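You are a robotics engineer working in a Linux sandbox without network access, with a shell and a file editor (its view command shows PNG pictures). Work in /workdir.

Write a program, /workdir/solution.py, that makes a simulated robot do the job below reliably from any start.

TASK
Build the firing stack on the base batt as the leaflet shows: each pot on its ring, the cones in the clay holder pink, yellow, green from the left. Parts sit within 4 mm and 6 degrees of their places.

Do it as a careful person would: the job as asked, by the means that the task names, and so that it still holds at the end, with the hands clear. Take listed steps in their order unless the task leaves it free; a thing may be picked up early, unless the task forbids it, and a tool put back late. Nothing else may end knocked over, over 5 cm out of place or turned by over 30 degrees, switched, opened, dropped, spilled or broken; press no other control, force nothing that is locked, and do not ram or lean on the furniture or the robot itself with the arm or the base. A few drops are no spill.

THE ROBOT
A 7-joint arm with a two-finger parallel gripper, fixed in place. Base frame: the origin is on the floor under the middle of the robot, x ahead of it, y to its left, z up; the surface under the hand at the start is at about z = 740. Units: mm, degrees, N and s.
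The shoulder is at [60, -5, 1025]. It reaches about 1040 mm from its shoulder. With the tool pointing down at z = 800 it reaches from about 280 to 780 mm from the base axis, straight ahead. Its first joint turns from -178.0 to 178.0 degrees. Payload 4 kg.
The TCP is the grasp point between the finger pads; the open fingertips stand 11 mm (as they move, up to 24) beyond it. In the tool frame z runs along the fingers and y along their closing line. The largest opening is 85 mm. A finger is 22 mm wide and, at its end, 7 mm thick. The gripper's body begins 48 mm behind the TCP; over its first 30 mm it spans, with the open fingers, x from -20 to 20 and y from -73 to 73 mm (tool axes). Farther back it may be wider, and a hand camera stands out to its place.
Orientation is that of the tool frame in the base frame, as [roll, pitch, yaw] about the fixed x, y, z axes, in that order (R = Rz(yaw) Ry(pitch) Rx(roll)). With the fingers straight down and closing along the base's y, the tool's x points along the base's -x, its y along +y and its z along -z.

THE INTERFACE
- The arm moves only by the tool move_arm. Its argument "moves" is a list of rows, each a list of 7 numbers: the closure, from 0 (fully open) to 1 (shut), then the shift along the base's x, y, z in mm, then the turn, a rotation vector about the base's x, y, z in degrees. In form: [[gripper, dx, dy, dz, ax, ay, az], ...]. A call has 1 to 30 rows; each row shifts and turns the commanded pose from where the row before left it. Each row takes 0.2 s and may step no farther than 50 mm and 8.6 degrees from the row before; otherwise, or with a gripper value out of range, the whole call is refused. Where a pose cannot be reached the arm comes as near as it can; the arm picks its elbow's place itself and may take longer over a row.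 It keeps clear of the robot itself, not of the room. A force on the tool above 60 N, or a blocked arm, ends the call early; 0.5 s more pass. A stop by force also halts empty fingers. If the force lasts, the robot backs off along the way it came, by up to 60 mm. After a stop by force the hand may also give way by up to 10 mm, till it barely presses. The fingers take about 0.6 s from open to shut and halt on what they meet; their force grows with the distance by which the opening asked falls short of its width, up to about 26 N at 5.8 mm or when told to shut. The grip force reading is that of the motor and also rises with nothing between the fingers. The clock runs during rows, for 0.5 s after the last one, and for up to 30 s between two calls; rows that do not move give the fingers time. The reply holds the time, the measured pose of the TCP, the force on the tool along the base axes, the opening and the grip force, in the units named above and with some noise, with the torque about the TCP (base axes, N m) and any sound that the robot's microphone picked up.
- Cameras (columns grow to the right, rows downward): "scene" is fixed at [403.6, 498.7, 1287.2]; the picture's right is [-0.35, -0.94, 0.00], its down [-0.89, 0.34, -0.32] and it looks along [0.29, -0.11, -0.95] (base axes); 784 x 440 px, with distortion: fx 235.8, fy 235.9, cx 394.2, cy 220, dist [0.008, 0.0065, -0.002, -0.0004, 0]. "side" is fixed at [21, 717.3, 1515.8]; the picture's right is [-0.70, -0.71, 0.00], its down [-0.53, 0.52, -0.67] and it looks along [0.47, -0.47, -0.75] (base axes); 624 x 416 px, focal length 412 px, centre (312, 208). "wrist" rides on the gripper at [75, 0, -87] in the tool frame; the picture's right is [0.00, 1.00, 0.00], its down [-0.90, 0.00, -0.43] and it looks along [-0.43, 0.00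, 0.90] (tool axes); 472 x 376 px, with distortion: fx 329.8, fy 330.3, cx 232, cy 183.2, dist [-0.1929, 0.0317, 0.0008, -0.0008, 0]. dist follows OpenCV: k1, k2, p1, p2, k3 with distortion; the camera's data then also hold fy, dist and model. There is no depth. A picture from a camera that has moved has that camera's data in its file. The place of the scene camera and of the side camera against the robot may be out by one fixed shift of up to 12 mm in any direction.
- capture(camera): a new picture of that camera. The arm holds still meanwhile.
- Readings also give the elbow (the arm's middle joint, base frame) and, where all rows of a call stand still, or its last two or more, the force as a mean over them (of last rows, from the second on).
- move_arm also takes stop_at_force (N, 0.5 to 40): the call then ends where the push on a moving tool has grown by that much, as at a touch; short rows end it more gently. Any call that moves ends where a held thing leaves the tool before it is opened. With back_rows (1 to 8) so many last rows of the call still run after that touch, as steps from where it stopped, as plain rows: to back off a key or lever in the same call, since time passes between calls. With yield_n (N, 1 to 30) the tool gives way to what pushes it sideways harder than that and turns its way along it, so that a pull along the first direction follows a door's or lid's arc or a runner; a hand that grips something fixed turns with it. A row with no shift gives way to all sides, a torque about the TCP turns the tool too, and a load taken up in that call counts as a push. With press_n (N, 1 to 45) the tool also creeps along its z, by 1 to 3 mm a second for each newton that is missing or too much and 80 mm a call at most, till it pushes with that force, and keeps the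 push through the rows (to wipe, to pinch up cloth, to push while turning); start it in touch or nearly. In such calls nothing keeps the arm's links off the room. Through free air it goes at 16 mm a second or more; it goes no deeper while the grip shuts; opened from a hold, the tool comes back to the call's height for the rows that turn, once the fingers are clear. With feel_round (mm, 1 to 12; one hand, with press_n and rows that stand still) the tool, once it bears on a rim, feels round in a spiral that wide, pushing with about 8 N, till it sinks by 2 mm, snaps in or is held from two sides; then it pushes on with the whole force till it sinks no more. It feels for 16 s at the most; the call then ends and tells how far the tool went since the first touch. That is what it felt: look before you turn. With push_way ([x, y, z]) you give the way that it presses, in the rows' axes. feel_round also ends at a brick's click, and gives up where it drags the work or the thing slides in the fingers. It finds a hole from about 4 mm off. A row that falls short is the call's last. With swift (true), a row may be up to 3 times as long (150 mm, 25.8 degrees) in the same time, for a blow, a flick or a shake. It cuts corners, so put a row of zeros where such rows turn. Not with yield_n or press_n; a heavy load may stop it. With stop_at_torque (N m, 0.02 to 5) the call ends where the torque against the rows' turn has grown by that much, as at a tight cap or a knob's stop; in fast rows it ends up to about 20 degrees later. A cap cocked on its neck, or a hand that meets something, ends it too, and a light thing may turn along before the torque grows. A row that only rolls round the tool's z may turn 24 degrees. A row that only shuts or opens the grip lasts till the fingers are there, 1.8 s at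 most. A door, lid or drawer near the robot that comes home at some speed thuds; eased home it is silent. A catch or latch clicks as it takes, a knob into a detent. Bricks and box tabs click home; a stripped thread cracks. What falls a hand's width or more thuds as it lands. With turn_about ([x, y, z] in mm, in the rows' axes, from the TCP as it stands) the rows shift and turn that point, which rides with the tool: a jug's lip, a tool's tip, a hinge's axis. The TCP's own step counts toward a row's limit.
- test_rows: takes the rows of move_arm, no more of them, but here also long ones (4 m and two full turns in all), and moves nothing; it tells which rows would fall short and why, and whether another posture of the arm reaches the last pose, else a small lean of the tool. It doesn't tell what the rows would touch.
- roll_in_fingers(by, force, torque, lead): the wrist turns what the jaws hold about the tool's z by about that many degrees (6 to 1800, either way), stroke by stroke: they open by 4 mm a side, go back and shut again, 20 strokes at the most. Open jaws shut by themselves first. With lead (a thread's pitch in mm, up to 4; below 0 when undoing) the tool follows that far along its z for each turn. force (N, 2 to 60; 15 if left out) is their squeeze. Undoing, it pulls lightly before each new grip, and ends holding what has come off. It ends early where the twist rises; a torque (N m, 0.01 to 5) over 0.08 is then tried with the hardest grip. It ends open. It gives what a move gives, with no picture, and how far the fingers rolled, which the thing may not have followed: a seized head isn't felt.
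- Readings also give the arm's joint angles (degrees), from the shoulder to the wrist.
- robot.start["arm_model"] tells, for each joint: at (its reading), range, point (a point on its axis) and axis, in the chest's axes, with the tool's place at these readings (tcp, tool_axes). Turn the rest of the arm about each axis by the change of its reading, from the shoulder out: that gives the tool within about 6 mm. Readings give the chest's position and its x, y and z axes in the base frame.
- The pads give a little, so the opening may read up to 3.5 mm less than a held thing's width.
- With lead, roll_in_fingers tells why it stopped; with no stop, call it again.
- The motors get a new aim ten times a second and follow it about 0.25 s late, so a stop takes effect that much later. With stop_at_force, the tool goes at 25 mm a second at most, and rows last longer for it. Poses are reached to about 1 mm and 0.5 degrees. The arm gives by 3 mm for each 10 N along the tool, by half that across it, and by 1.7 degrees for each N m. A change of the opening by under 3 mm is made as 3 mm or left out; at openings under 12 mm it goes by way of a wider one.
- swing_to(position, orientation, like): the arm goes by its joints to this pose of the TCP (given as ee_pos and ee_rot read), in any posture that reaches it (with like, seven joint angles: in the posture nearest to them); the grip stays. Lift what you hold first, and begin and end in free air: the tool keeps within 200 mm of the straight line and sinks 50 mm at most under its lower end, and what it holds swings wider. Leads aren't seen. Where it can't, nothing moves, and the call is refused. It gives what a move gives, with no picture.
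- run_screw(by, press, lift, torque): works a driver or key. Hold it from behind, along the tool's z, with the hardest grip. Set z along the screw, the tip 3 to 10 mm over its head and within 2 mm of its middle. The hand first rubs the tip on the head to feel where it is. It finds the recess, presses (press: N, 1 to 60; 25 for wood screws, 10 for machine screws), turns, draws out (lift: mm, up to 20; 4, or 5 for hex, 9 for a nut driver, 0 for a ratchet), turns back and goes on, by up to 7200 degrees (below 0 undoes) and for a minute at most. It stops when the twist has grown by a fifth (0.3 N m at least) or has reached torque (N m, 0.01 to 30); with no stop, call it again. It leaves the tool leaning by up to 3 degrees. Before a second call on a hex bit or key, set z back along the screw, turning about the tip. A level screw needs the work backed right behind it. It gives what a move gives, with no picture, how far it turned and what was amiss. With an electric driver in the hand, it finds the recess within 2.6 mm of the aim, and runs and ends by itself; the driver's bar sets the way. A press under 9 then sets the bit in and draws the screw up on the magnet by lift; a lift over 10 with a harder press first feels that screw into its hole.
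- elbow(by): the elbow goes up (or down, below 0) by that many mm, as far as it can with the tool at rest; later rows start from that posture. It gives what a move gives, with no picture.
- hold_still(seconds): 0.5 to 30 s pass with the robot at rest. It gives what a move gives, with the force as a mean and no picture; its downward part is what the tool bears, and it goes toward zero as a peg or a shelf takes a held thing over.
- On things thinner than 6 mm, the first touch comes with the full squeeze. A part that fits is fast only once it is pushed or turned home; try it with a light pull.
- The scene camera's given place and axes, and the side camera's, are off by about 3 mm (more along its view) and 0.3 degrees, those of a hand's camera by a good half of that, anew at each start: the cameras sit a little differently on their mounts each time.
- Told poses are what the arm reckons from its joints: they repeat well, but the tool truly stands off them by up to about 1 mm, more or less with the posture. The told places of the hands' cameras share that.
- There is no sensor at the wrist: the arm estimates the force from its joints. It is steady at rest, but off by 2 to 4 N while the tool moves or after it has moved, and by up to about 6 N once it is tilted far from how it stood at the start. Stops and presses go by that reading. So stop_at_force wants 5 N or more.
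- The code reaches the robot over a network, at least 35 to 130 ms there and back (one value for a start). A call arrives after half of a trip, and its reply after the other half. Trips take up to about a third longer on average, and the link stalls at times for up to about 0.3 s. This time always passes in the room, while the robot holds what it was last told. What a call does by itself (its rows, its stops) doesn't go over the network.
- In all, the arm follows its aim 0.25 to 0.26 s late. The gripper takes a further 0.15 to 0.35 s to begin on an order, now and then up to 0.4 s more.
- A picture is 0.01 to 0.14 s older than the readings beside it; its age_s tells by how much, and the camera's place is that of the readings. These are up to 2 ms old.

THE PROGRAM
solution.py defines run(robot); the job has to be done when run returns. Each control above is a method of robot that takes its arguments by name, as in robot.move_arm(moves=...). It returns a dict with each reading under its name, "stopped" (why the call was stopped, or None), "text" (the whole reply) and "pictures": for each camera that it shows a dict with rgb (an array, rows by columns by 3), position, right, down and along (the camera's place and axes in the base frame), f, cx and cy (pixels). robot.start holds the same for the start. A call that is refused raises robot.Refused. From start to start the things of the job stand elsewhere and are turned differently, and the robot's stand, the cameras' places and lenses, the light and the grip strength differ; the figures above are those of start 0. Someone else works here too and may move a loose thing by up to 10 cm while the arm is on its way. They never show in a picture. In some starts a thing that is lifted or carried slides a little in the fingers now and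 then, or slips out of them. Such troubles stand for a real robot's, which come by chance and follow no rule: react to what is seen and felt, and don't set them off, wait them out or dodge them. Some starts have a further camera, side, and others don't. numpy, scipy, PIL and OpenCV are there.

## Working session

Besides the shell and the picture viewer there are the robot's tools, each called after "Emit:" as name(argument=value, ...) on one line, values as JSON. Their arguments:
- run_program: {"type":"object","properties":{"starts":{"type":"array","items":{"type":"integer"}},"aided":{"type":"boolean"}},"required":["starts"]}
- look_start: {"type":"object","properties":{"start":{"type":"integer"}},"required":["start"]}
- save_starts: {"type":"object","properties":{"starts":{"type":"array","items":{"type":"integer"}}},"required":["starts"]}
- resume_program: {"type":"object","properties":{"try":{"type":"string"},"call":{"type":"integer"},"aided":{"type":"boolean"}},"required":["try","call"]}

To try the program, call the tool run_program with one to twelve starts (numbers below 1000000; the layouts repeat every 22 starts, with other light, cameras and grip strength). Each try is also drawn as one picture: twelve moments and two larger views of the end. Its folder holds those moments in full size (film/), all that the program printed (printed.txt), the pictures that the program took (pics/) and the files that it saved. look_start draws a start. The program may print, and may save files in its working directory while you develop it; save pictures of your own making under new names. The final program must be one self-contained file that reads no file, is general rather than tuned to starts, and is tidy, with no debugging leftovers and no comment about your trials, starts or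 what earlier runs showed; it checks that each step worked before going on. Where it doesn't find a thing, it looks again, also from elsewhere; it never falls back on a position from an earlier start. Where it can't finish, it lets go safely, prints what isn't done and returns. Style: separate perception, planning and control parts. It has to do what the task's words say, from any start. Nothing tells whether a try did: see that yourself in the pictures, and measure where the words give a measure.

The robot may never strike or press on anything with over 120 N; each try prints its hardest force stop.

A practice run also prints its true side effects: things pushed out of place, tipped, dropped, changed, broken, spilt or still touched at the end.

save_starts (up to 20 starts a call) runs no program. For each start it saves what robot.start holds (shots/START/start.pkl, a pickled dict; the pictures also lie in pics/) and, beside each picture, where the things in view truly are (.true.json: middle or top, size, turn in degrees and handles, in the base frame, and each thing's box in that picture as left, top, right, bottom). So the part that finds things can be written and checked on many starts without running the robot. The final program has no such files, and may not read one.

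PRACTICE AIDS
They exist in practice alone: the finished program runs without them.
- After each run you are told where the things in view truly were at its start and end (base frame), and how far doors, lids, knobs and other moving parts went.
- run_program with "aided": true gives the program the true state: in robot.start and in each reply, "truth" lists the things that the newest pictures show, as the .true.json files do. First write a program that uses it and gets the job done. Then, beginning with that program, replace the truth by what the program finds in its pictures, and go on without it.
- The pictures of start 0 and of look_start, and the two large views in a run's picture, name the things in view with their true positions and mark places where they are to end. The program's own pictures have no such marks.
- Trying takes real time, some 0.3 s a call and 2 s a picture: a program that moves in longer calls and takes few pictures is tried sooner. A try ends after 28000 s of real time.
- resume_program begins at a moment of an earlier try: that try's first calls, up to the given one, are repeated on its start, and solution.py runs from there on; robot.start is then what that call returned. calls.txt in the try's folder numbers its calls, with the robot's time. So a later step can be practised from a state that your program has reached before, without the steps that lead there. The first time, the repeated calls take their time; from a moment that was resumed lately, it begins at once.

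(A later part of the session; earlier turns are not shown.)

View /workdir/v/scenes0.png

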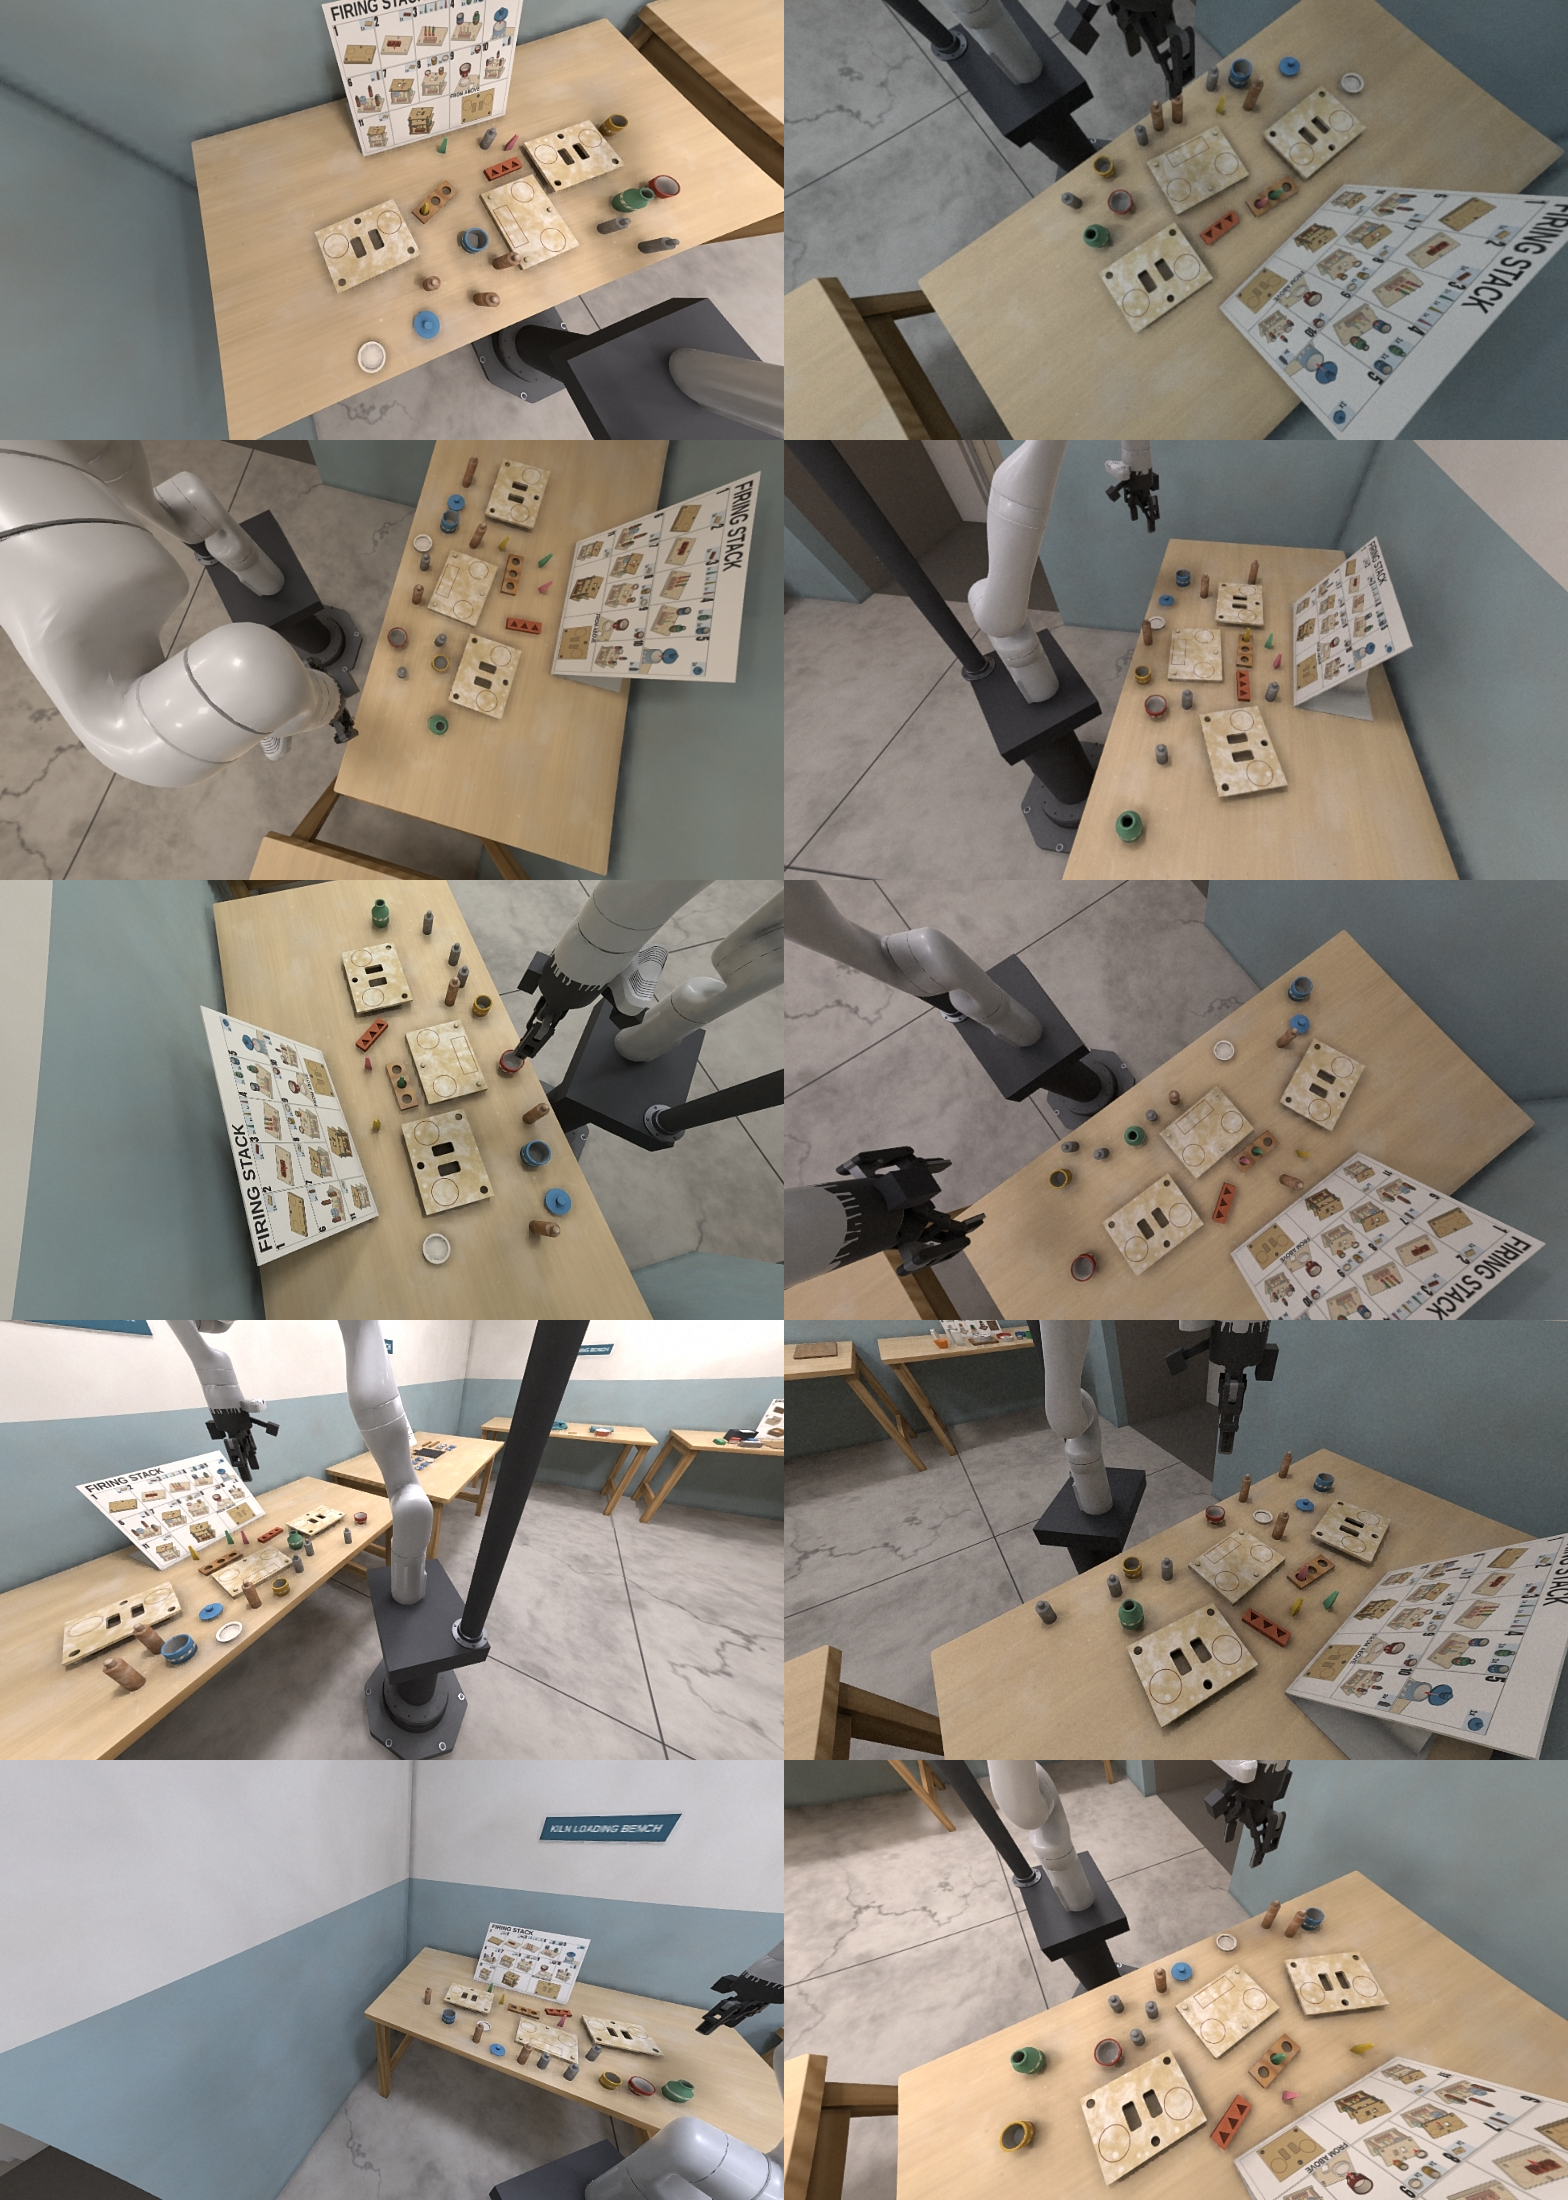

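View /workdir/v/scenes1.png

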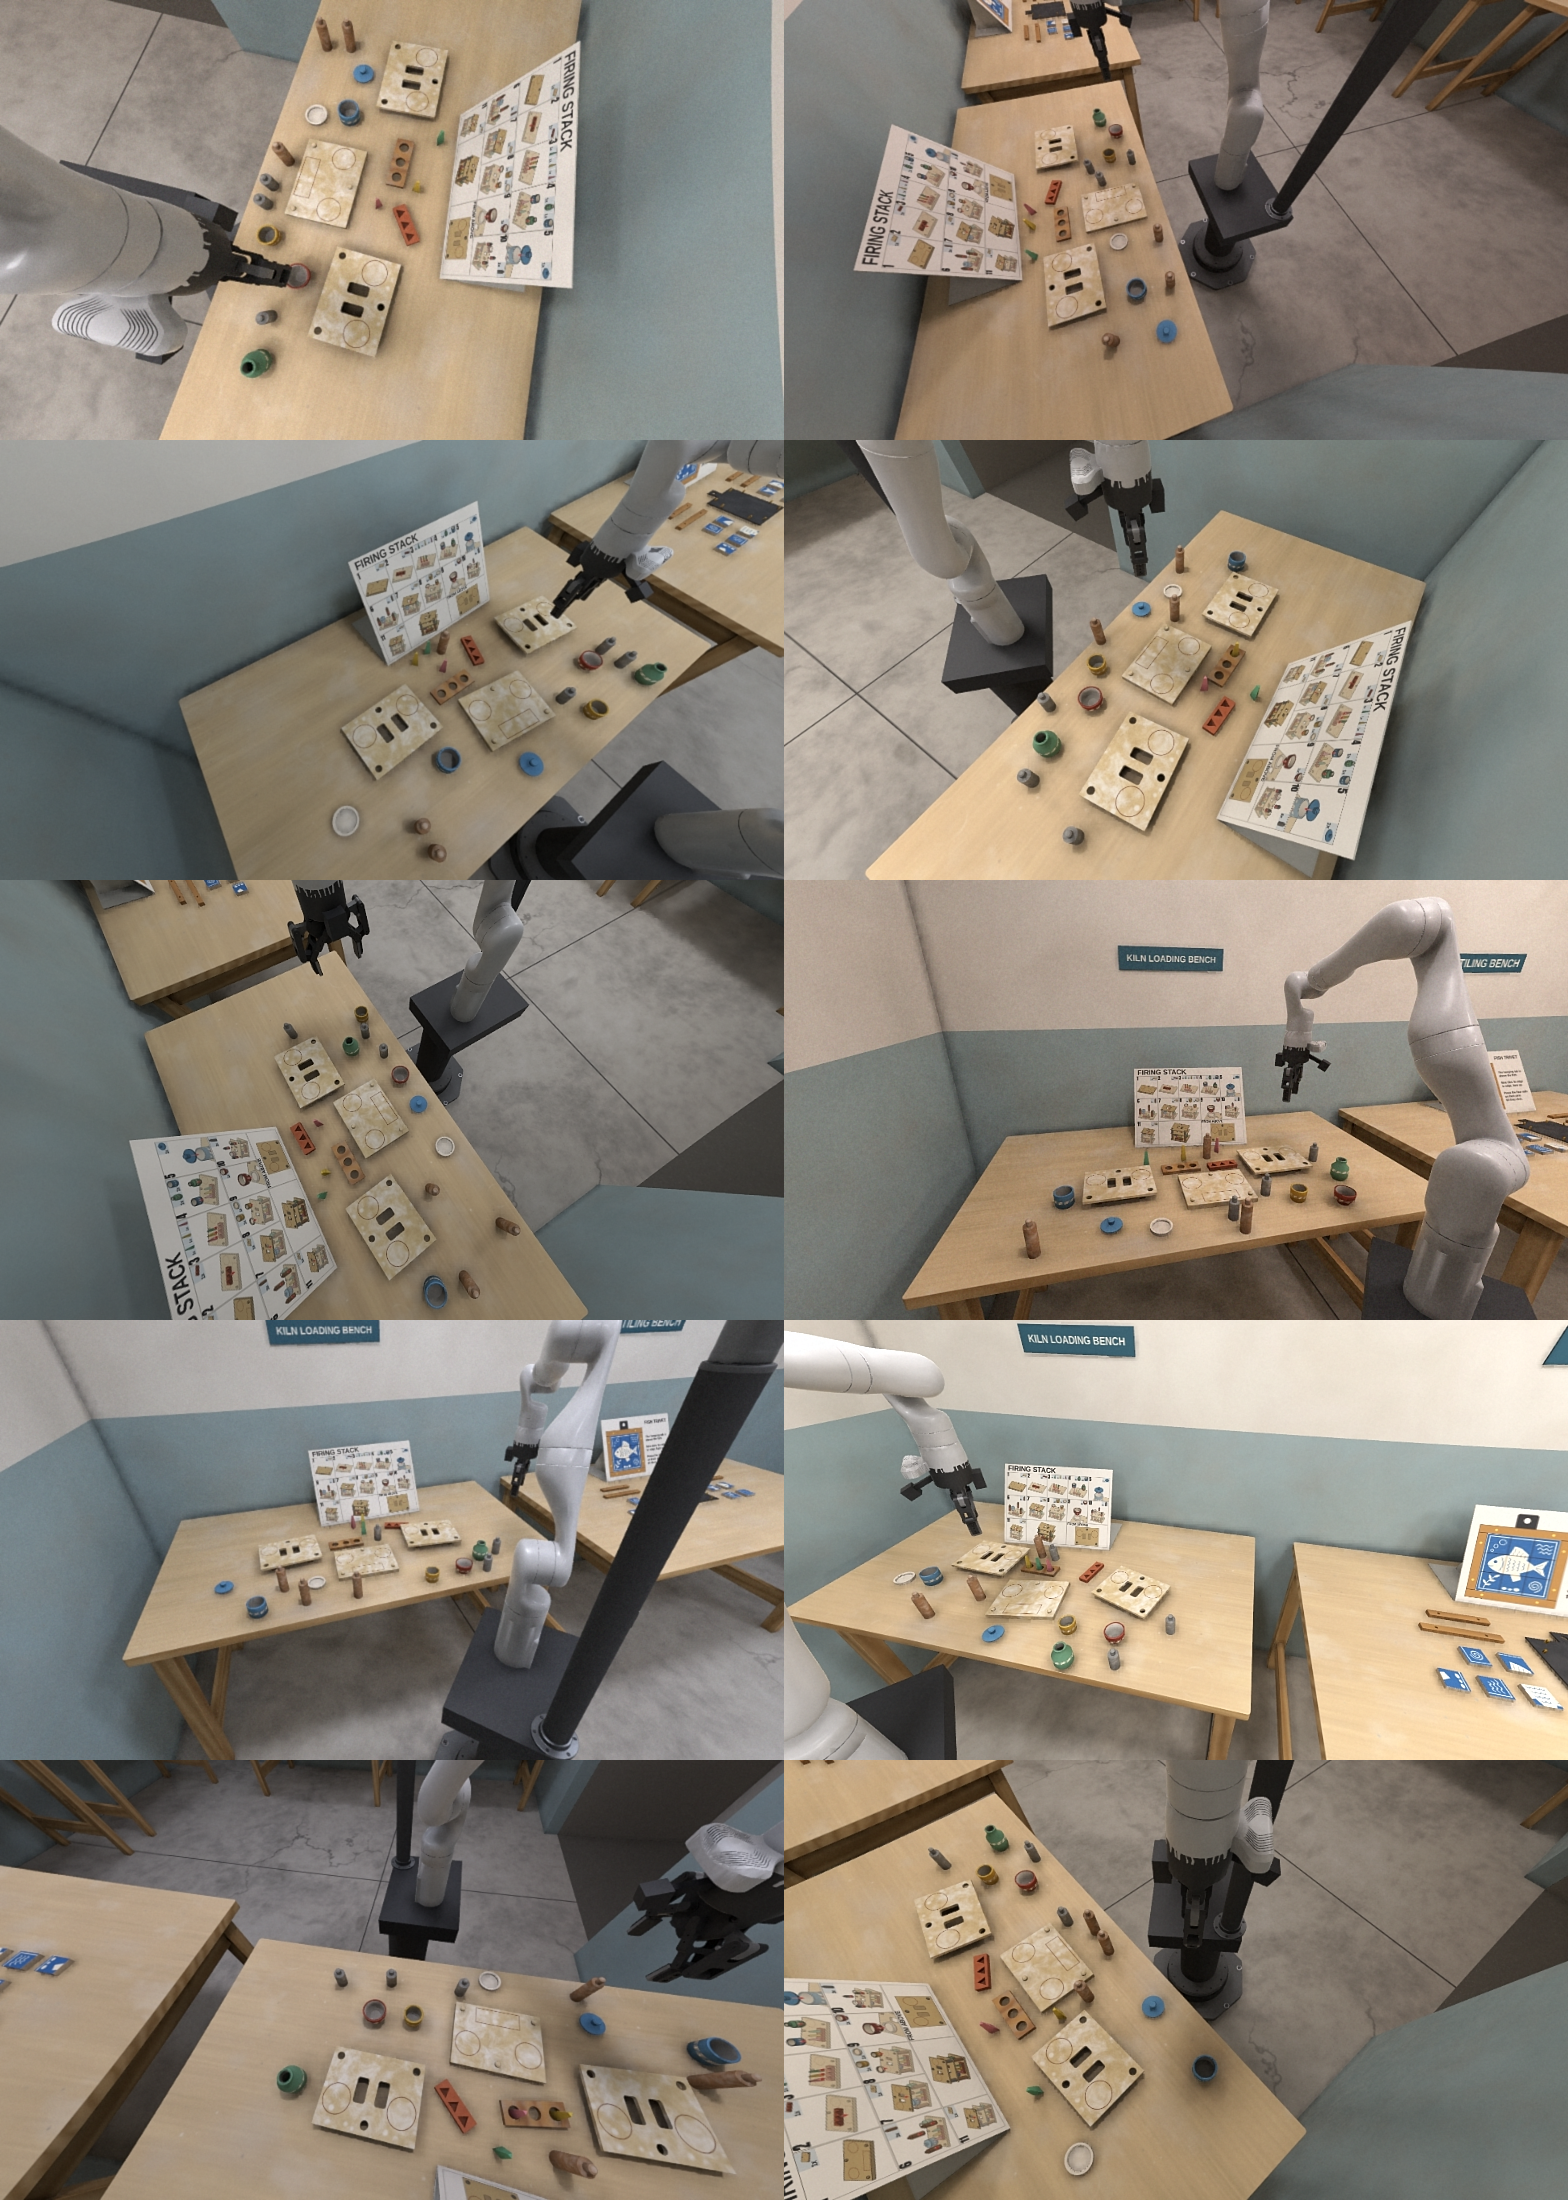

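```bash
cd /workdir; python3 -c "
import json,glob,collections,pickle,numpy as np
for s in range(20):
    d=pickle.load(open(f'shots/{s}/start.pkl','rb'))
    print(s,[ (k,p['rgb'].shape[:2],p['f'],p['position'].round().tolist()) for k,p in d['pictures'].items()])
    T=json.load(open(f'shots/{s}/pics/000_scene.true.json'))['things']
    b=T[0]; a=np.radians(b['yaw']); R=np.array([[np.cos(a),np.sin(a)],[-np.sin(a),np.cos(a)]])
    print('    ',b['centre'],b['yaw'],b['foot_top_z'], [(t['name'][:5],(R@(np.array(t['centre'][:2])-b['centre'][:2])).round().astype(int).tolist(),int((t['yaw']-b['yaw']+180)%360-180)) for t in T if t['name'] in('slotted shelf','cone holder')])
" 
```

```text
0 [('scene', (440, 784), 235.8, [404.0, 499.0, 1287.0]), ('wrist', (376, 472), 329.8, [368.0, -135.0, 1165.0]), ('side', (416, 624), 411.6, [21.0, 717.0, 1516.0])]
     [454.0, 137.0, 752.0] -179.0 [740.0, 764.0] [('slott', [-87, -378], 93), ('slott', [-108, 194], 89), ('cone ', [-144, 19], 92)]
1 [('scene', (440, 784), 235.8, [51.0, -648.0, 1287.0]), ('wrist', (376, 472), 329.8, [122.0, -415.0, 1084.0]), ('side', (416, 624), 571.5, [835.0, 106.0, 1445.0])]
     [229.0, -507.0, 752.0] 170.0 [740.0, 764.0] [('slott', [-291, 58], 10), ('slott', [208, 171], 5), ('cone ', [27, 148], 8)]
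2 [('scene', (440, 784), 248.2, [221.0, -498.0, 1447.0]), ('wrist', (376, 472), 329.8, [50.0, -443.0, 1070.0]), ('side', (416, 624), 454.6, [8.0, -625.0, 1593.0])]
     [555.0, -309.0, 752.0] -142.0 [740.0, 764.0] [('slott', [-345, 47], 3), ('slott', [224, 144], 2), ('cone ', [43, 204], 102)]
3 [('scene', (440, 784), 325.6, [55.0, -644.0, 1450.0]), ('wrist', (376, 472), 329.8, [443.0, 164.0, 1088.0]), ('side', (416, 624), 571.5, [-439.0, -420.0, 1830.0])]
     [468.0, -159.0, 752.0] -130.0 [740.0, 764.0] [('slott', [-225, 141], -5), ('slott', [296, 108], 13), ('cone ', [107, 131], -1)]
4 [('scene', (440, 784), 310.4, [402.0, 646.0, 1447.0]), ('wrist', (376, 472), 329.8, [265.0, 300.0, 1105.0]), ('side', (416, 624), 489.3, [943.0, -489.0, 1424.0])]
     [459.0, 276.0, 752.0] -45.0 [740.0, 764.0] [('slott', [-233, 78], -1), ('slott', [284, 103], -1), ('cone ', [122, 156], -53)]
5 [('scene', (440, 784), 264.5, [221.0, -499.0, 1447.0]), ('wrist', (376, 472), 329.8, [-146.0, -370.0, 1154.0]), ('side', (416, 624), 418.2, [822.0, -112.0, 1628.0])]
     [286.0, -527.0, 752.0] -178.0 [740.0, 764.0] [('slott', [-314, 99], 20), ('slott', [248, 86], -3), ('cone ', [83, 166], 30)]
6 [('scene', (440, 784), 246.7, [218.0, 490.0, 1292.0]), ('wrist', (376, 472), 329.8, [360.0, -220.0, 1154.0]), ('side', (416, 624), 492.3, [701.0, 359.0, 1650.0])]
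     [520.0, -209.0, 752.0] -141.0 [740.0, 764.0] [('slott', [-294, 62], -7), ('slott', [318, 80], 4), ('cone ', [143, 148], 10)]
7 [('scene', (440, 784), 278.3, [399.0, -642.0, 1290.0]), ('wrist', (376, 472), 329.8, [343.0, -189.0, 1171.0]), ('side', (416, 624), 416.0, [610.0, 440.0, 1660.0])]
     [487.0, -182.0, 752.0] -131.0 [740.0, 764.0] [('slott', [-322, 132], 9), ('slott', [251, 97], -12), ('cone ', [87, 153], -80)]
8 [('scene', (440, 784), 235.8, [59.0, 497.0, 1452.0]), ('wrist', (376, 472), 329.8, [167.0, -417.0, 1092.0]), ('side', (416, 624), 452.4, [676.0, 510.0, 1488.0])]
     [479.0, -242.0, 752.0] -138.0 [740.0, 764.0] [('slott', [-324, 81], 4), ('slott', [229, 156], 14), ('cone ', [35, 196], -158)]
9 [('scene', (440, 784), 241.5, [53.0, -645.0, 1288.0]), ('wrist', (376, 472), 329.8, [319.0, -296.0, 1066.0]), ('side', (416, 624), 571.5, [-736.0, 208.0, 1572.0])]
     [262.0, -516.0, 752.0] -172.0 [740.0, 764.0] [('slott', [-252, 107], -29), ('slott', [278, 61], -8), ('cone ', [151, 180], -167)]
10 [('scene', (440, 784), 303.3, [53.0, -649.0, 1447.0]), ('wrist', (376, 472), 329.8, [-37.0, -459.0, 1138.0]), ('side', (416, 624), 491.0, [947.0, -37.0, 1486.0])]
     [262.0, -435.0, 752.0] -180.0 [740.0, 764.0] [('slott', [-322, 138], 2), ('slott', [249, 141], -2), ('cone ', [57, 209], 35)]
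11 [('scene', (440, 784), 246.5, [398.0, 494.0, 1448.0]), ('wrist', (376, 472), 329.8, [307.0, -247.0, 1150.0]), ('side', (416, 624), 461.5, [-56.0, 484.0, 1475.0])]
     [473.0, -8.0, 752.0] -1.0 [740.0, 764.0] [('slott', [148, 227], -88), ('slott', [166, -331], -90), ('cone ', [192, -121], -108)]
12 [('scene', (440, 784), 288.3, [405.0, 496.0, 1448.0]), ('wrist', (376, 472), 329.8, [463.0, -79.0, 1067.0]), ('side', (416, 624), 571.5, [-70.0, -869.0, 1563.0])]
     [469.0, 84.0, 752.0] -98.0 [740.0, 764.0] [('slott', [-289, 82], 11), ('slott', [250, 178], 2), ('cone ', [28, 189], -100)]
13 [('scene', (440, 784), 324.6, [401.0, -644.0, 1449.0]), ('wrist', (376, 472), 329.8, [357.0, -156.0, 1154.0]), ('side', (416, 624), 501.5, [-144.0, -614.0, 1457.0])]
     [475.0, -193.0, 752.0] -133.0 [740.0, 764.0] [('slott', [-273, 79], 0), ('slott', [262, 86], 5), ('cone ', [65, 181], -5)]
14 [('scene', (440, 784), 235.8, [397.0, -498.0, 1447.0]), ('wrist', (376, 472), 329.8, [-102.0, -374.0, 1147.0]), ('side', (416, 624), 410.4, [810.0, -288.0, 1683.0])]
     [223.0, -474.0, 752.0] -179.0 [740.0, 764.0] [('slott', [-278, 104], 4), ('slott', [230, 87], -1), ('cone ', [52, 202], 2)]
15 [('scene', (440, 784), 322.3, [226.0, 640.0, 1295.0]), ('wrist', (376, 472), 329.8, [360.0, -326.0, 1083.0]), ('side', (416, 624), 400.0, [1014.0, 454.0, 1568.0])]
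     [561.0, -95.0, 752.0] -137.0 [740.0, 764.0] [('slott', [-278, 54], 2), ('slott', [230, 109], 2), ('cone ', [57, 120], 3)]
16 [('scene', (440, 784), 342.2, [55.0, 641.0, 1452.0]), ('wrist', (376, 472), 329.8, [106.0, -423.0, 1081.0]), ('side', (416, 624), 484.2, [653.0, 668.0, 1511.0])]
     [585.0, -143.0, 752.0] -138.0 [740.0, 764.0] [('slott', [-248, 105], 7), ('slott', [265, 100], -3), ('cone ', [163, 205], -15)]
17 [('scene', (440, 784), 308.5, [405.0, -492.0, 1452.0]), ('wrist', (376, 472), 329.8, [263.0, 310.0, 1142.0]), ('side', (416, 624), 456.9, [681.0, -320.0, 1568.0])]
     [394.0, 329.0, 752.0] -35.0 [740.0, 764.0] [('slott', [-211, 179], -11), ('slott', [309, 40], -27), ('cone ', [154, 135], 67)]
18 [('scene', (440, 784), 235.8, [49.0, -644.0, 1288.0]), ('wrist', (376, 472), 329.8, [335.0, -355.0, 1071.0]), ('side', (416, 624), 456.4, [-344.0, -185.0, 1607.0])]
     [258.0, -458.0, 752.0] 177.0 [740.0, 764.0] [('slott', [-274, 85], 6), ('slott', [250, 172], 1), ('cone ', [81, 155], 134)]
19 [('scene', (440, 784), 310.3, [50.0, 645.0, 1448.0]), ('wrist', (376, 472), 329.8, [-30.0, 373.0, 1155.0]), ('side', (416, 624), 571.5, [680.0, -604.0, 1915.0])]
     [405.0, 330.0, 752.0] -44.0 [740.0, 764.0] [('slott', [-272, 61], 5), ('slott', [278, 107], -13), ('cone ', [92, 129], -25)]
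```

```bash
cd /workdir; cat > geo.py <<'EOF'
import numpy as np, cv2, json, pickle
def K(p): return np.array([[p['f'],0,p['cx']],[0,p.get('fy',p['f']),p['cy']],[0,0,1.]])
def D(p): return np.array(p.get('dist',[0,0,0,0,0]),float)
def Rc(p): return np.array([p['right'],p['down'],p['along']],float)
def ray(p,uv):
    n=cv2.undistortPoints(np.array(uv,float).reshape(-1,1,2),K(p),D(p)).reshape(-1,2)
    d=np.c_[n,np.ones(len(n))]@Rc(p); return d/np.linalg.norm(d,axis=1)[:,None]
def onz(p,uv,z):
    d=ray(p,uv); c=np.array(p['position']); return c+d*((z-c[2])/d[:,2])[:,None]
def proj(p,P):
    q=(np.array(P,float).reshape(-1,3)-p['position'])@Rc(p).T
    return cv2.projectPoints(q,np.zeros(3),np.zeros(3),K(p),D(p))[0].reshape(-1,2)
def tri(obs):
    A=np.zeros((3,3));b=np.zeros(3)
    for p,uv in obs:
        d=ray(p,uv)[0];M=np.eye(3)-np.outer(d,d);A+=M;b+=M@np.array(p['position'])
    return np.linalg.solve(A,b)
def start(s): return pickle.load(open(f'shots/{s}/start.pkl','rb'))
def truth(s): return json.load(open(f'shots/{s}/pics/000_scene.true.json'))['things']
EOF
python3 -c "
from geo import *
P=start(0)['pictures']
print(onz(P['scene'],[[362,155],[506,121]],742))
print(tri([(P['scene'],[362,155]),(P['side'],[190,205])]))
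print(tri([(P['scene'],[321,5]),(P['side'],[121,84])]))
print(onz(P['scene'],[[192,142],[607,18],[230,440]],740))
for s in range(20):
    P=start(s)['pictures']['wrist']; print(s,P['f'],P['fy'],P['cx'],P['cy'],P['dist'], start(s)['pictures']['scene'].get('model'),start(s)['pictures']['scene'].get('dist'))
"
python3 -c "
import cv2,numpy as np
ims=[cv2.imread(f'/workdir/shots/{s}/pics/000_wrist.png') for s in range(20)]
cv2.imwrite('/workdir/v/wrists.png',np.vstack([np.hstack(ims[i:i+4]) for i in range(0,20,4)]))
"
```

```text
[[774.60109366 450.20201757 742.        ]
 [735.12124786  36.7087771  742.        ]]
[789.15064907 438.41373534 701.47186066]
[ 907.47802562  445.08520185 1009.28902719]
[[ 974.20545812  867.35465872  740.        ]
 [ 976.73999361 -466.2349168   740.        ]
 [ 280.75963937  868.06448415  740.        ]]
0 329.8 330.3 232.0 183.2 [-0.1929  0.0317  0.0008 -0.0008  0.    ] radial [ 0.008   0.0065 -0.002  -0.0004  0.    ]
1 329.8 330.3 232.0 183.2 [-0.1929  0.0317  0.0008 -0.0008  0.    ] radial [ 0.008   0.0065 -0.002  -0.0004  0.    ]
2 329.8 330.3 232.0 183.2 [-0.1929  0.0317  0.0008 -0.0008  0.    ] radial [ 0.008   0.0065 -0.002  -0.0004  0.    ]
3 329.8 330.3 232.0 183.2 [-0.1929  0.0317  0.0008 -0.0008  0.    ] radial [ 0.008   0.0065 -0.002  -0.0004  0.    ]
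4 329.8 330.3 232.0 183.2 [-0.1929  0.0317  0.0008 -0.0008  0.    ] radial [ 0.008   0.0065 -0.002  -0.0004  0.    ]
5 329.8 330.3 232.0 183.2 [-0.1929  0.0317  0.0008 -0.0008  0.    ] radial [ 0.008   0.0065 -0.002  -0.0004  0.    ]
6 329.8 330.3 232.0 183.2 [-0.1929  0.0317  0.0008 -0.0008  0.    ] radial [ 0.008   0.0065 -0.002  -0.0004  0.    ]
7 329.8 330.3 232.0 183.2 [-0.1929  0.0317  0.0008 -0.0008  0.    ] radial [ 0.008   0.0065 -0.002  -0.0004  0.    ]
8 329.8 330.3 232.0 183.2 [-0.1929  0.0317  0.0008 -0.0008  0.    ] radial [ 0.008   0.0065 -0.002  -0.0004  0.    ]
9 329.8 330.3 232.0 183.2 [-0.1929  0.0317  0.0008 -0.0008  0.    ] radial [ 0.008   0.0065 -0.002  -0.0004  0.    ]
10 329.8 330.3 232.0 183.2 [-0.1929  0.0317  0.0008 -0.0008  0.    ] radial [ 0.008   0.0065 -0.002  -0.0004  0.    ]
11 329.8 330.3 232.0 183.2 [-0.1929  0.0317  0.0008 -0.0008  0.    ] radial [ 0.008   0.0065 -0.002  -0.0004  0.    ]
12 329.8 330.3 232.0 183.2 [-0.1929  0.0317  0.0008 -0.0008  0.    ] radial [ 0.008   0.0065 -0.002  -0.0004  0.    ]
13 329.8 330.3 232.0 183.2 [-0.1929  0.0317  0.0008 -0.0008  0.    ] radial [ 0.008   0.0065 -0.002  -0.0004  0.    ]
14 329.8 330.3 232.0 183.2 [-0.1929  0.0317  0.0008 -0.0008  0.    ] radial [ 0.008   0.0065 -0.002  -0.0004  0.    ]
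15 329.8 330.3 232.0 183.2 [-0.1929  0.0317  0.0008 -0.0008  0.    ] radial [ 0.008   0.0065 -0.002  -0.0004  0.    ]
16 329.8 330.3 232.0 183.2 [-0.1929  0.0317  0.0008 -0.0008  0.    ] radial [ 0.008   0.0065 -0.002  -0.0004  0.    ]
17 329.8 330.3 232.0 183.2 [-0.1929  0.0317  0.0008 -0.0008  0.    ] radial [ 0.008   0.0065 -0.002  -0.0004  0.    ]
18 329.8 330.3 232.0 183.2 [-0.1929  0.0317  0.0008 -0.0008  0.    ] radial [ 0.008   0.0065 -0.002  -0.0004  0.    ]
19 329.8 330.3 232.0 183.2 [-0.1929  0.0317  0.0008 -0.0008  0.    ] radial [ 0.008   0.0065 -0.002  -0.0004  0.    ]
```

View /workdir/v/wrists.png

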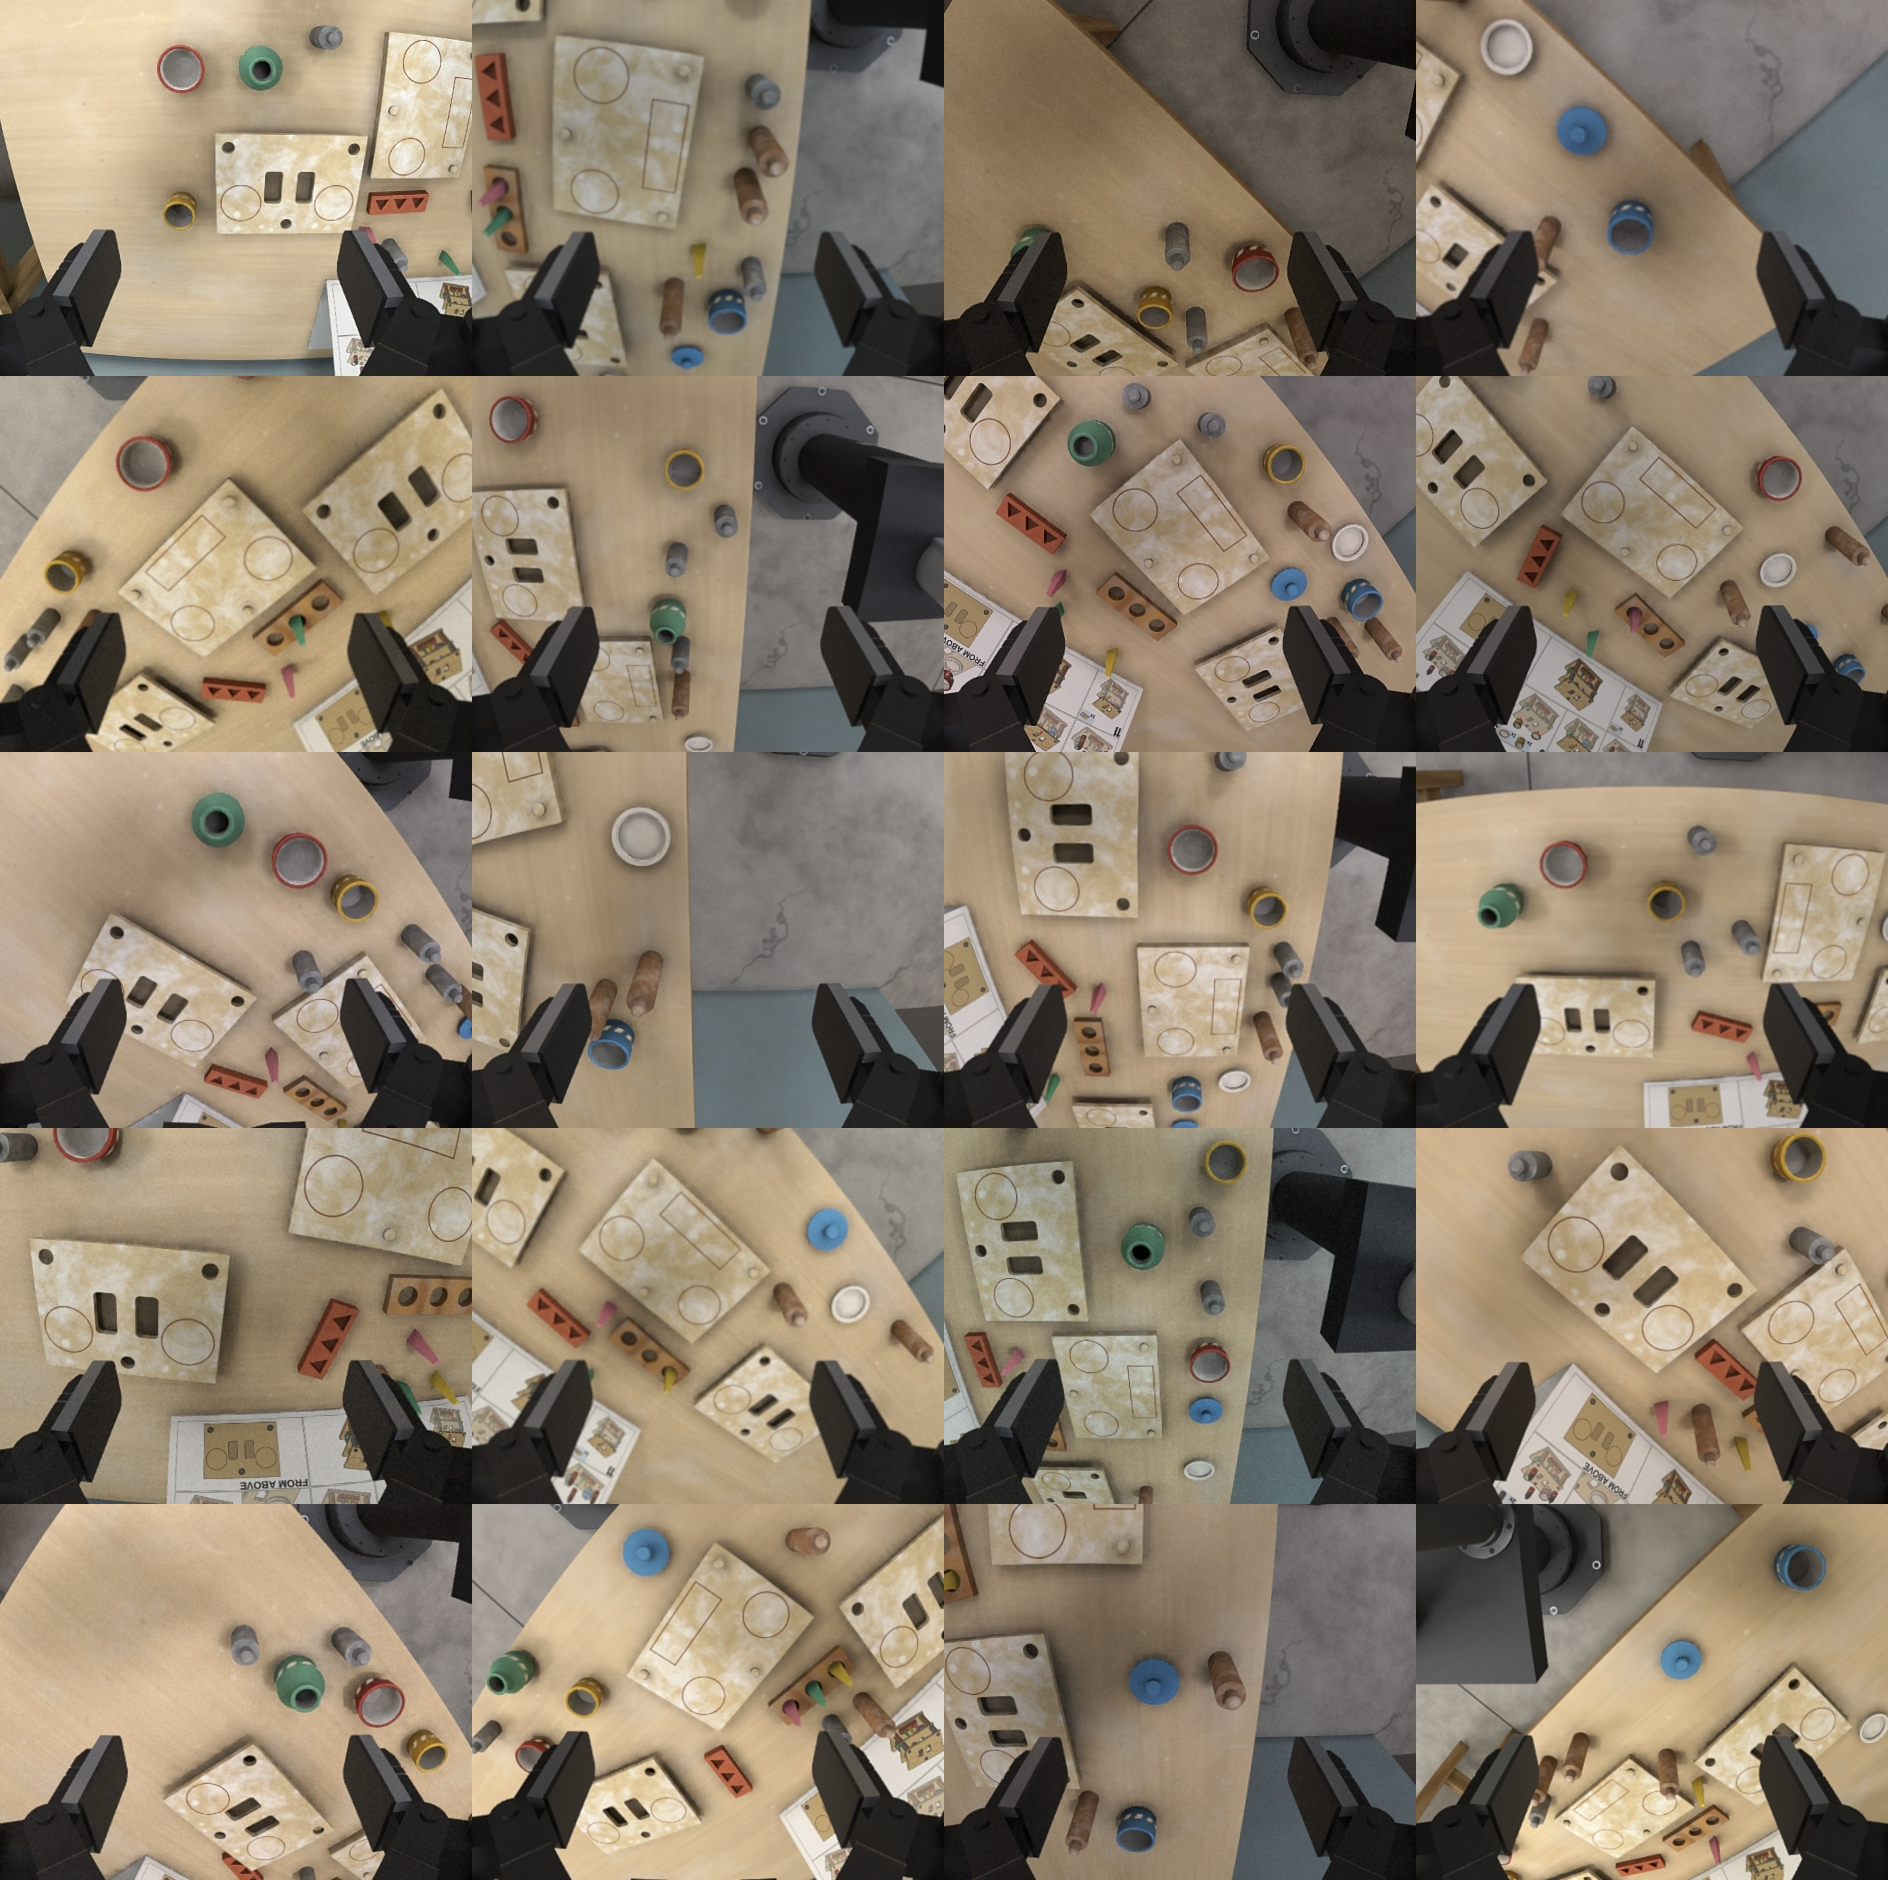

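```bash
cd /workdir; cat > dev.py <<'EOF'
import numpy as np, pickle
from scipy.spatial.transform import Rotation as Rot
CAM=np.array([75.,0,-87]); 
def down(yaw): return Rot.from_euler('z',yaw,degrees=True).as_matrix()@np.diag([-1.,1,-1])
class Arm:
    def __init__(s,robot):
        s.r=robot; s.last=robot.start; s.p=np.array(s.last['ee_pos'],float); s.R=Rot.from_euler('xyz',s.last['ee_rot'],degrees=True).as_matrix(); s.g=0.; s.log=[]
    def go(s,p=None,R=None,g=None,step=45,astep=8,hold=0,**kw):
        p=s.p if p is None else np.array(p,float); R=s.R if R is None else R
        if g is not None: s.g=g
        rv=Rot.from_matrix(R@s.R.T).as_rotvec(degrees=True); d=p-s.p
        n=int(max(1,np.ceil(np.linalg.norm(d)/step),np.ceil(np.linalg.norm(rv)/astep)))
        rows=[[s.g,*(d/n),*(rv/n)]]*n+[[s.g,0,0,0,0,0,0]]*hold
        for i in range(0,len(rows),30):
            s.last=s.r.move_arm(moves=[[float(x) for x in r] for r in rows[i:i+30]],**kw)
            if s.last['stopped']: break
        s.p,s.R=p,R
        if s.last['stopped']:
            print('STOP',s.last['stopped']); s.p=np.array(s.last['ee_pos'],float); s.R=Rot.from_euler('xyz',s.last['ee_rot'],degrees=True).as_matrix()
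        return s.last
    def snap(s,tag='',cam='wrist'):
        o=s.r.capture(camera=cam); s.log.append((tag,o)); return o
    def view(s,target,yaw,pitch,dist):
        "pitch: camera's angle from straight down"
        R=Rot.from_euler('z',yaw,degrees=True).as_matrix()@Rot.from_euler('y',-(pitch-25.5),degrees=True).as_matrix()@np.diag([-1.,1,-1])
        al=R@np.array([-.4305,0,.9026]); c=np.array(target)-al*dist
        return c-R@CAM,R
    def save(s,n='log.pkl'): pickle.dump(s.log,open(n,'wb'))
EOF
cat > main_explore.py <<'EOF'
def run(robot):
    import os,sys,time
    print(os.getcwd(), os.listdir('.'), sys.version, os.cpu_count())
    a=Arm(robot)
    b0=np.array([755,243,745.]); up=np.array([np.cos(np.radians(63)),0,np.sin(np.radians(63))]); left=np.array([0,1.,0])
    p,R=a.view(b0+up*150,0,55,420)
    o=a.go(p,R); print(o['text']); print(o.keys(), o['pictures'].keys())
    o=a.snap('all'); print(o['text']); print(o.keys())
    for v in (215,135,55):
        for h in ((160,80,0,-80,-160) if v!=135 else (-160,-80,0,80,160)):
            p,R=a.view(b0+up*(v+20)+left*h,0,55,190)
            o=a.go(p,R); print(v,h,p,o['ee_pos'],o['t'])
            a.snap(f'{v}_{h}')
    a.save()
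EOF
cat dev.py main_explore.py > solution.py
```

```text
(no output)
```

Emit:
run_program(starts=[0], aided=true)

```text
start 0: the program ran to its end; ended at 24 s after 32 calls; force stops 0; side effects: none; picture: runs/003_start0/film.png
truly, at the start (base frame, mm): base batt middle [454.0, 137.0, 752.0], turned -179.0 degrees; tall kiln prop middle [385.0, 250.0, 787.0], turned 96.0 degrees; tall kiln prop middle [399.0, 419.0, 787.0], turned 133.0 degrees; tall kiln prop middle [331.0, 327.0, 787.0], turned 175.0 degrees; short kiln prop middle [683.0, 128.0, 773.0], turned -43.0 degrees; short kiln prop middle [369.0, -25.0, 773.0], turned -177.0 degrees; short kiln prop middle [297.0, -84.0, 773.0], turned -41.0 degrees; slotted shelf middle [534.0, 516.0, 762.0], turned -86.0 degrees; slotted shelf middle [565.0, -55.0, 762.0], turned -90.0 degrees; cone holder middle [598.0, 121.0, 747.0], turned -87.0 degrees; firing cone middle [654.0, 77.0, 769.0], turned -97.0 degrees; firing cone middle [565.0, 361.0, 769.0], turned -67.0 degrees; firing cone middle [706.0, 244.0, 769.0], turned 117.0 degrees; salt jar middle [451.0, 286.0, 761.0], turned -160.0 degrees; salt jar lid middle [326.0, 456.0, 753.0], turned -148.0 degrees; bud vase middle [406.0, -101.0, 773.0], turned 12.0 degrees
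truly, at the end (base frame, mm): base batt middle [454.0, 137.0, 752.0], turned -179.0 degrees; tall kiln prop middle [385.0, 250.0, 787.0], turned 96.0 degrees; tall kiln prop middle [399.0, 419.0, 787.0], turned 133.0 degrees; tall kiln prop middle [331.0, 327.0, 787.0], turned 175.0 degrees; short kiln prop middle [683.0, 128.0, 773.0], turned -43.0 degrees; short kiln prop middle [369.0, -25.0, 773.0], turned -177.0 degrees; short kiln prop middle [297.0, -84.0, 773.0], turned -41.0 degrees; slotted shelf middle [534.0, 516.0, 762.0], turned -86.0 degrees; slotted shelf middle [565.0, -55.0, 762.0], turned -90.0 degrees; cone holder middle [598.0, 121.0, 747.0], turned -87.0 degrees; firing cone middle [654.0, 77.0, 769.0], turned -97.0 degrees; firing cone middle [565.0, 361.0, 769.0], turned -67.0 degrees; firing cone middle [706.0, 244.0, 769.0], turned 117.0 degrees; salt jar middle [451.0, 286.0, 761.0], turned -160.0 degrees; salt jar lid middle [326.0, 456.0, 753.0], turned -148.0 degrees; bud vase middle [406.0, -101.0, 773.0], turned 12.0 degrees
/workdir/runs/003_start0 ['.link', 'solution.py', 'printed.txt', 'pics'] 3.13.15 (main, Aug  5 2026, 12:25:43) [GCC 15.3.0] 2
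t: 3.6
ee_pos: [586.7, 242.0, 1080.5]
ee_rot: [-179.9, 29.6, 180.0]
ft_force: [1.5, -0.7, 1.0]
torque: [0.08, 0.23, 0.22]
width: 85.1
gripper_force: 0.1
joint angles: [79.4, 38.4, 85.3, 85.5, -40.5, 61.1, -175.3]
elbow: [120.1, 259.9, 1351.1]
joints allow a turn about the tool's z of: [10.0, -360.0]
chest position: [-0.0, -0.0, 1024.6]
chest axes: [[1.0, 0.0, 0.0], [0.0, 1.0, 0.0], [0.0, 0.0, 1.0]]
dict_keys(['stopped', 'text', 't', 'ee_pos', 'ee_rot', 'ft_force', 'torque', 'width', 'gripper_force', 'joint angles', 'elbow', "joints allow a turn about the tool's z of", 'chest position', 'chest axes', 'truth', 'pictures']) dict_keys([])
taken
dict_keys(['stopped', 'text', 'taken', 'truth', 'pictures'])
215 160 [ 814.1668642   403.         1024.58034927] [688.6, 315.9, 1055.2] 6.8
215 80 [ 814.1668642   323.         1024.58034927] [689.4, 235.5, 1055.1] 7.9
215 0 [ 814.1668642   243.         1024.58034927] [689.0, 155.9, 1055.5] 9.0
215 -80 [ 814.1668642   163.         1024.58034927] [689.2, 75.1, 1055.2] 10.1
215 -160 [ 814.1668642    83.         1024.58034927] [689.2, -4.5, 1055.5] 11.2
135 -160 [777.84762422  83.         953.29982733] [652.4, -4.4, 984.1] 12.2
135 -80 [777.84762422 163.         953.29982733] [653.0, 75.0, 983.6] 14.1
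135 0 [777.84762422 243.         953.29982733] [652.8, 154.7, 984.4] 15.1
135 80 [777.84762422 323.         953.29982733] [653.2, 235.1, 983.9] 16.2
135 160 [777.84762422 403.         953.29982733] [653.3, 314.5, 984.5] 17.3
55 160 [741.52838424 403.         882.0193054 ] [616.2, 315.7, 913.0] 19.1
55 80 [741.52838424 323.         882.0193054 ] [616.4, 235.5, 913.2] 20.2
55 0 [741.52838424 243.         882.0193054 ] [616.4, 156.2, 913.4] 22.0
55 -80 [741.52838424 163.         882.0193054 ] [615.9, 76.8, 912.8] 23.1
55 -160 [741.52838424  83.         882.0193054 ] [615.7, -4.1, 912.3] 24.3
```

```bash
cd /workdir; ls runs/003_start0 runs/003_start0/pics; cat runs/003_start0/calls.txt | head -8; python3 -c "
import cv2,numpy as np,pickle
L=pickle.load(open('runs/003_start0/log.pkl','rb'))
print(L[0][1]['pictures'].keys(), L[0][1]['taken'])
ims=[o['pictures']['wrist']['rgb'][::-1,::-1,::-1] for t,o in L]
cv2.imwrite('v/a.png',np.vstack([np.hstack(ims[i:i+4]) for i in range(0,16,4)]))
"
```

```text
runs/003_start0:
calls.txt
film
film.png
log.pkl
pics
printed.txt
solution.py

runs/003_start0/pics:
000_scene.json
000_scene.png
000_side.json
000_side.png
000_wrist.json
000_wrist.png
002_wrist.json
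002_wrist.png
005_wrist.json
005_wrist.png
007_wrist.json
007_wrist.png
009_wrist.json
009_wrist.png
011_wrist.json
011_wrist.png
013_wrist.json
013_wrist.png
016_wrist.json
016_wrist.png
018_wrist.json
018_wrist.png
020_wrist.json
020_wrist.png
022_wrist.json
022_wrist.png
025_wrist.json
025_wrist.png
027_wrist.json
027_wrist.png
029_wrist.json
029_wrist.png
031_wrist.json
031_wrist.png
034_wrist.json
034_wrist.png
036_wrist.json
036_wrist.png
1 3.6 s move_arm
2 3.6 s capture
3 6.8 s move_arm
4 6.9 s capture
5 7.9 s move_arm
6 8.0 s capture
7 9.0 s move_arm
8 9.1 s capture
dict_keys(['wrist']) 
```

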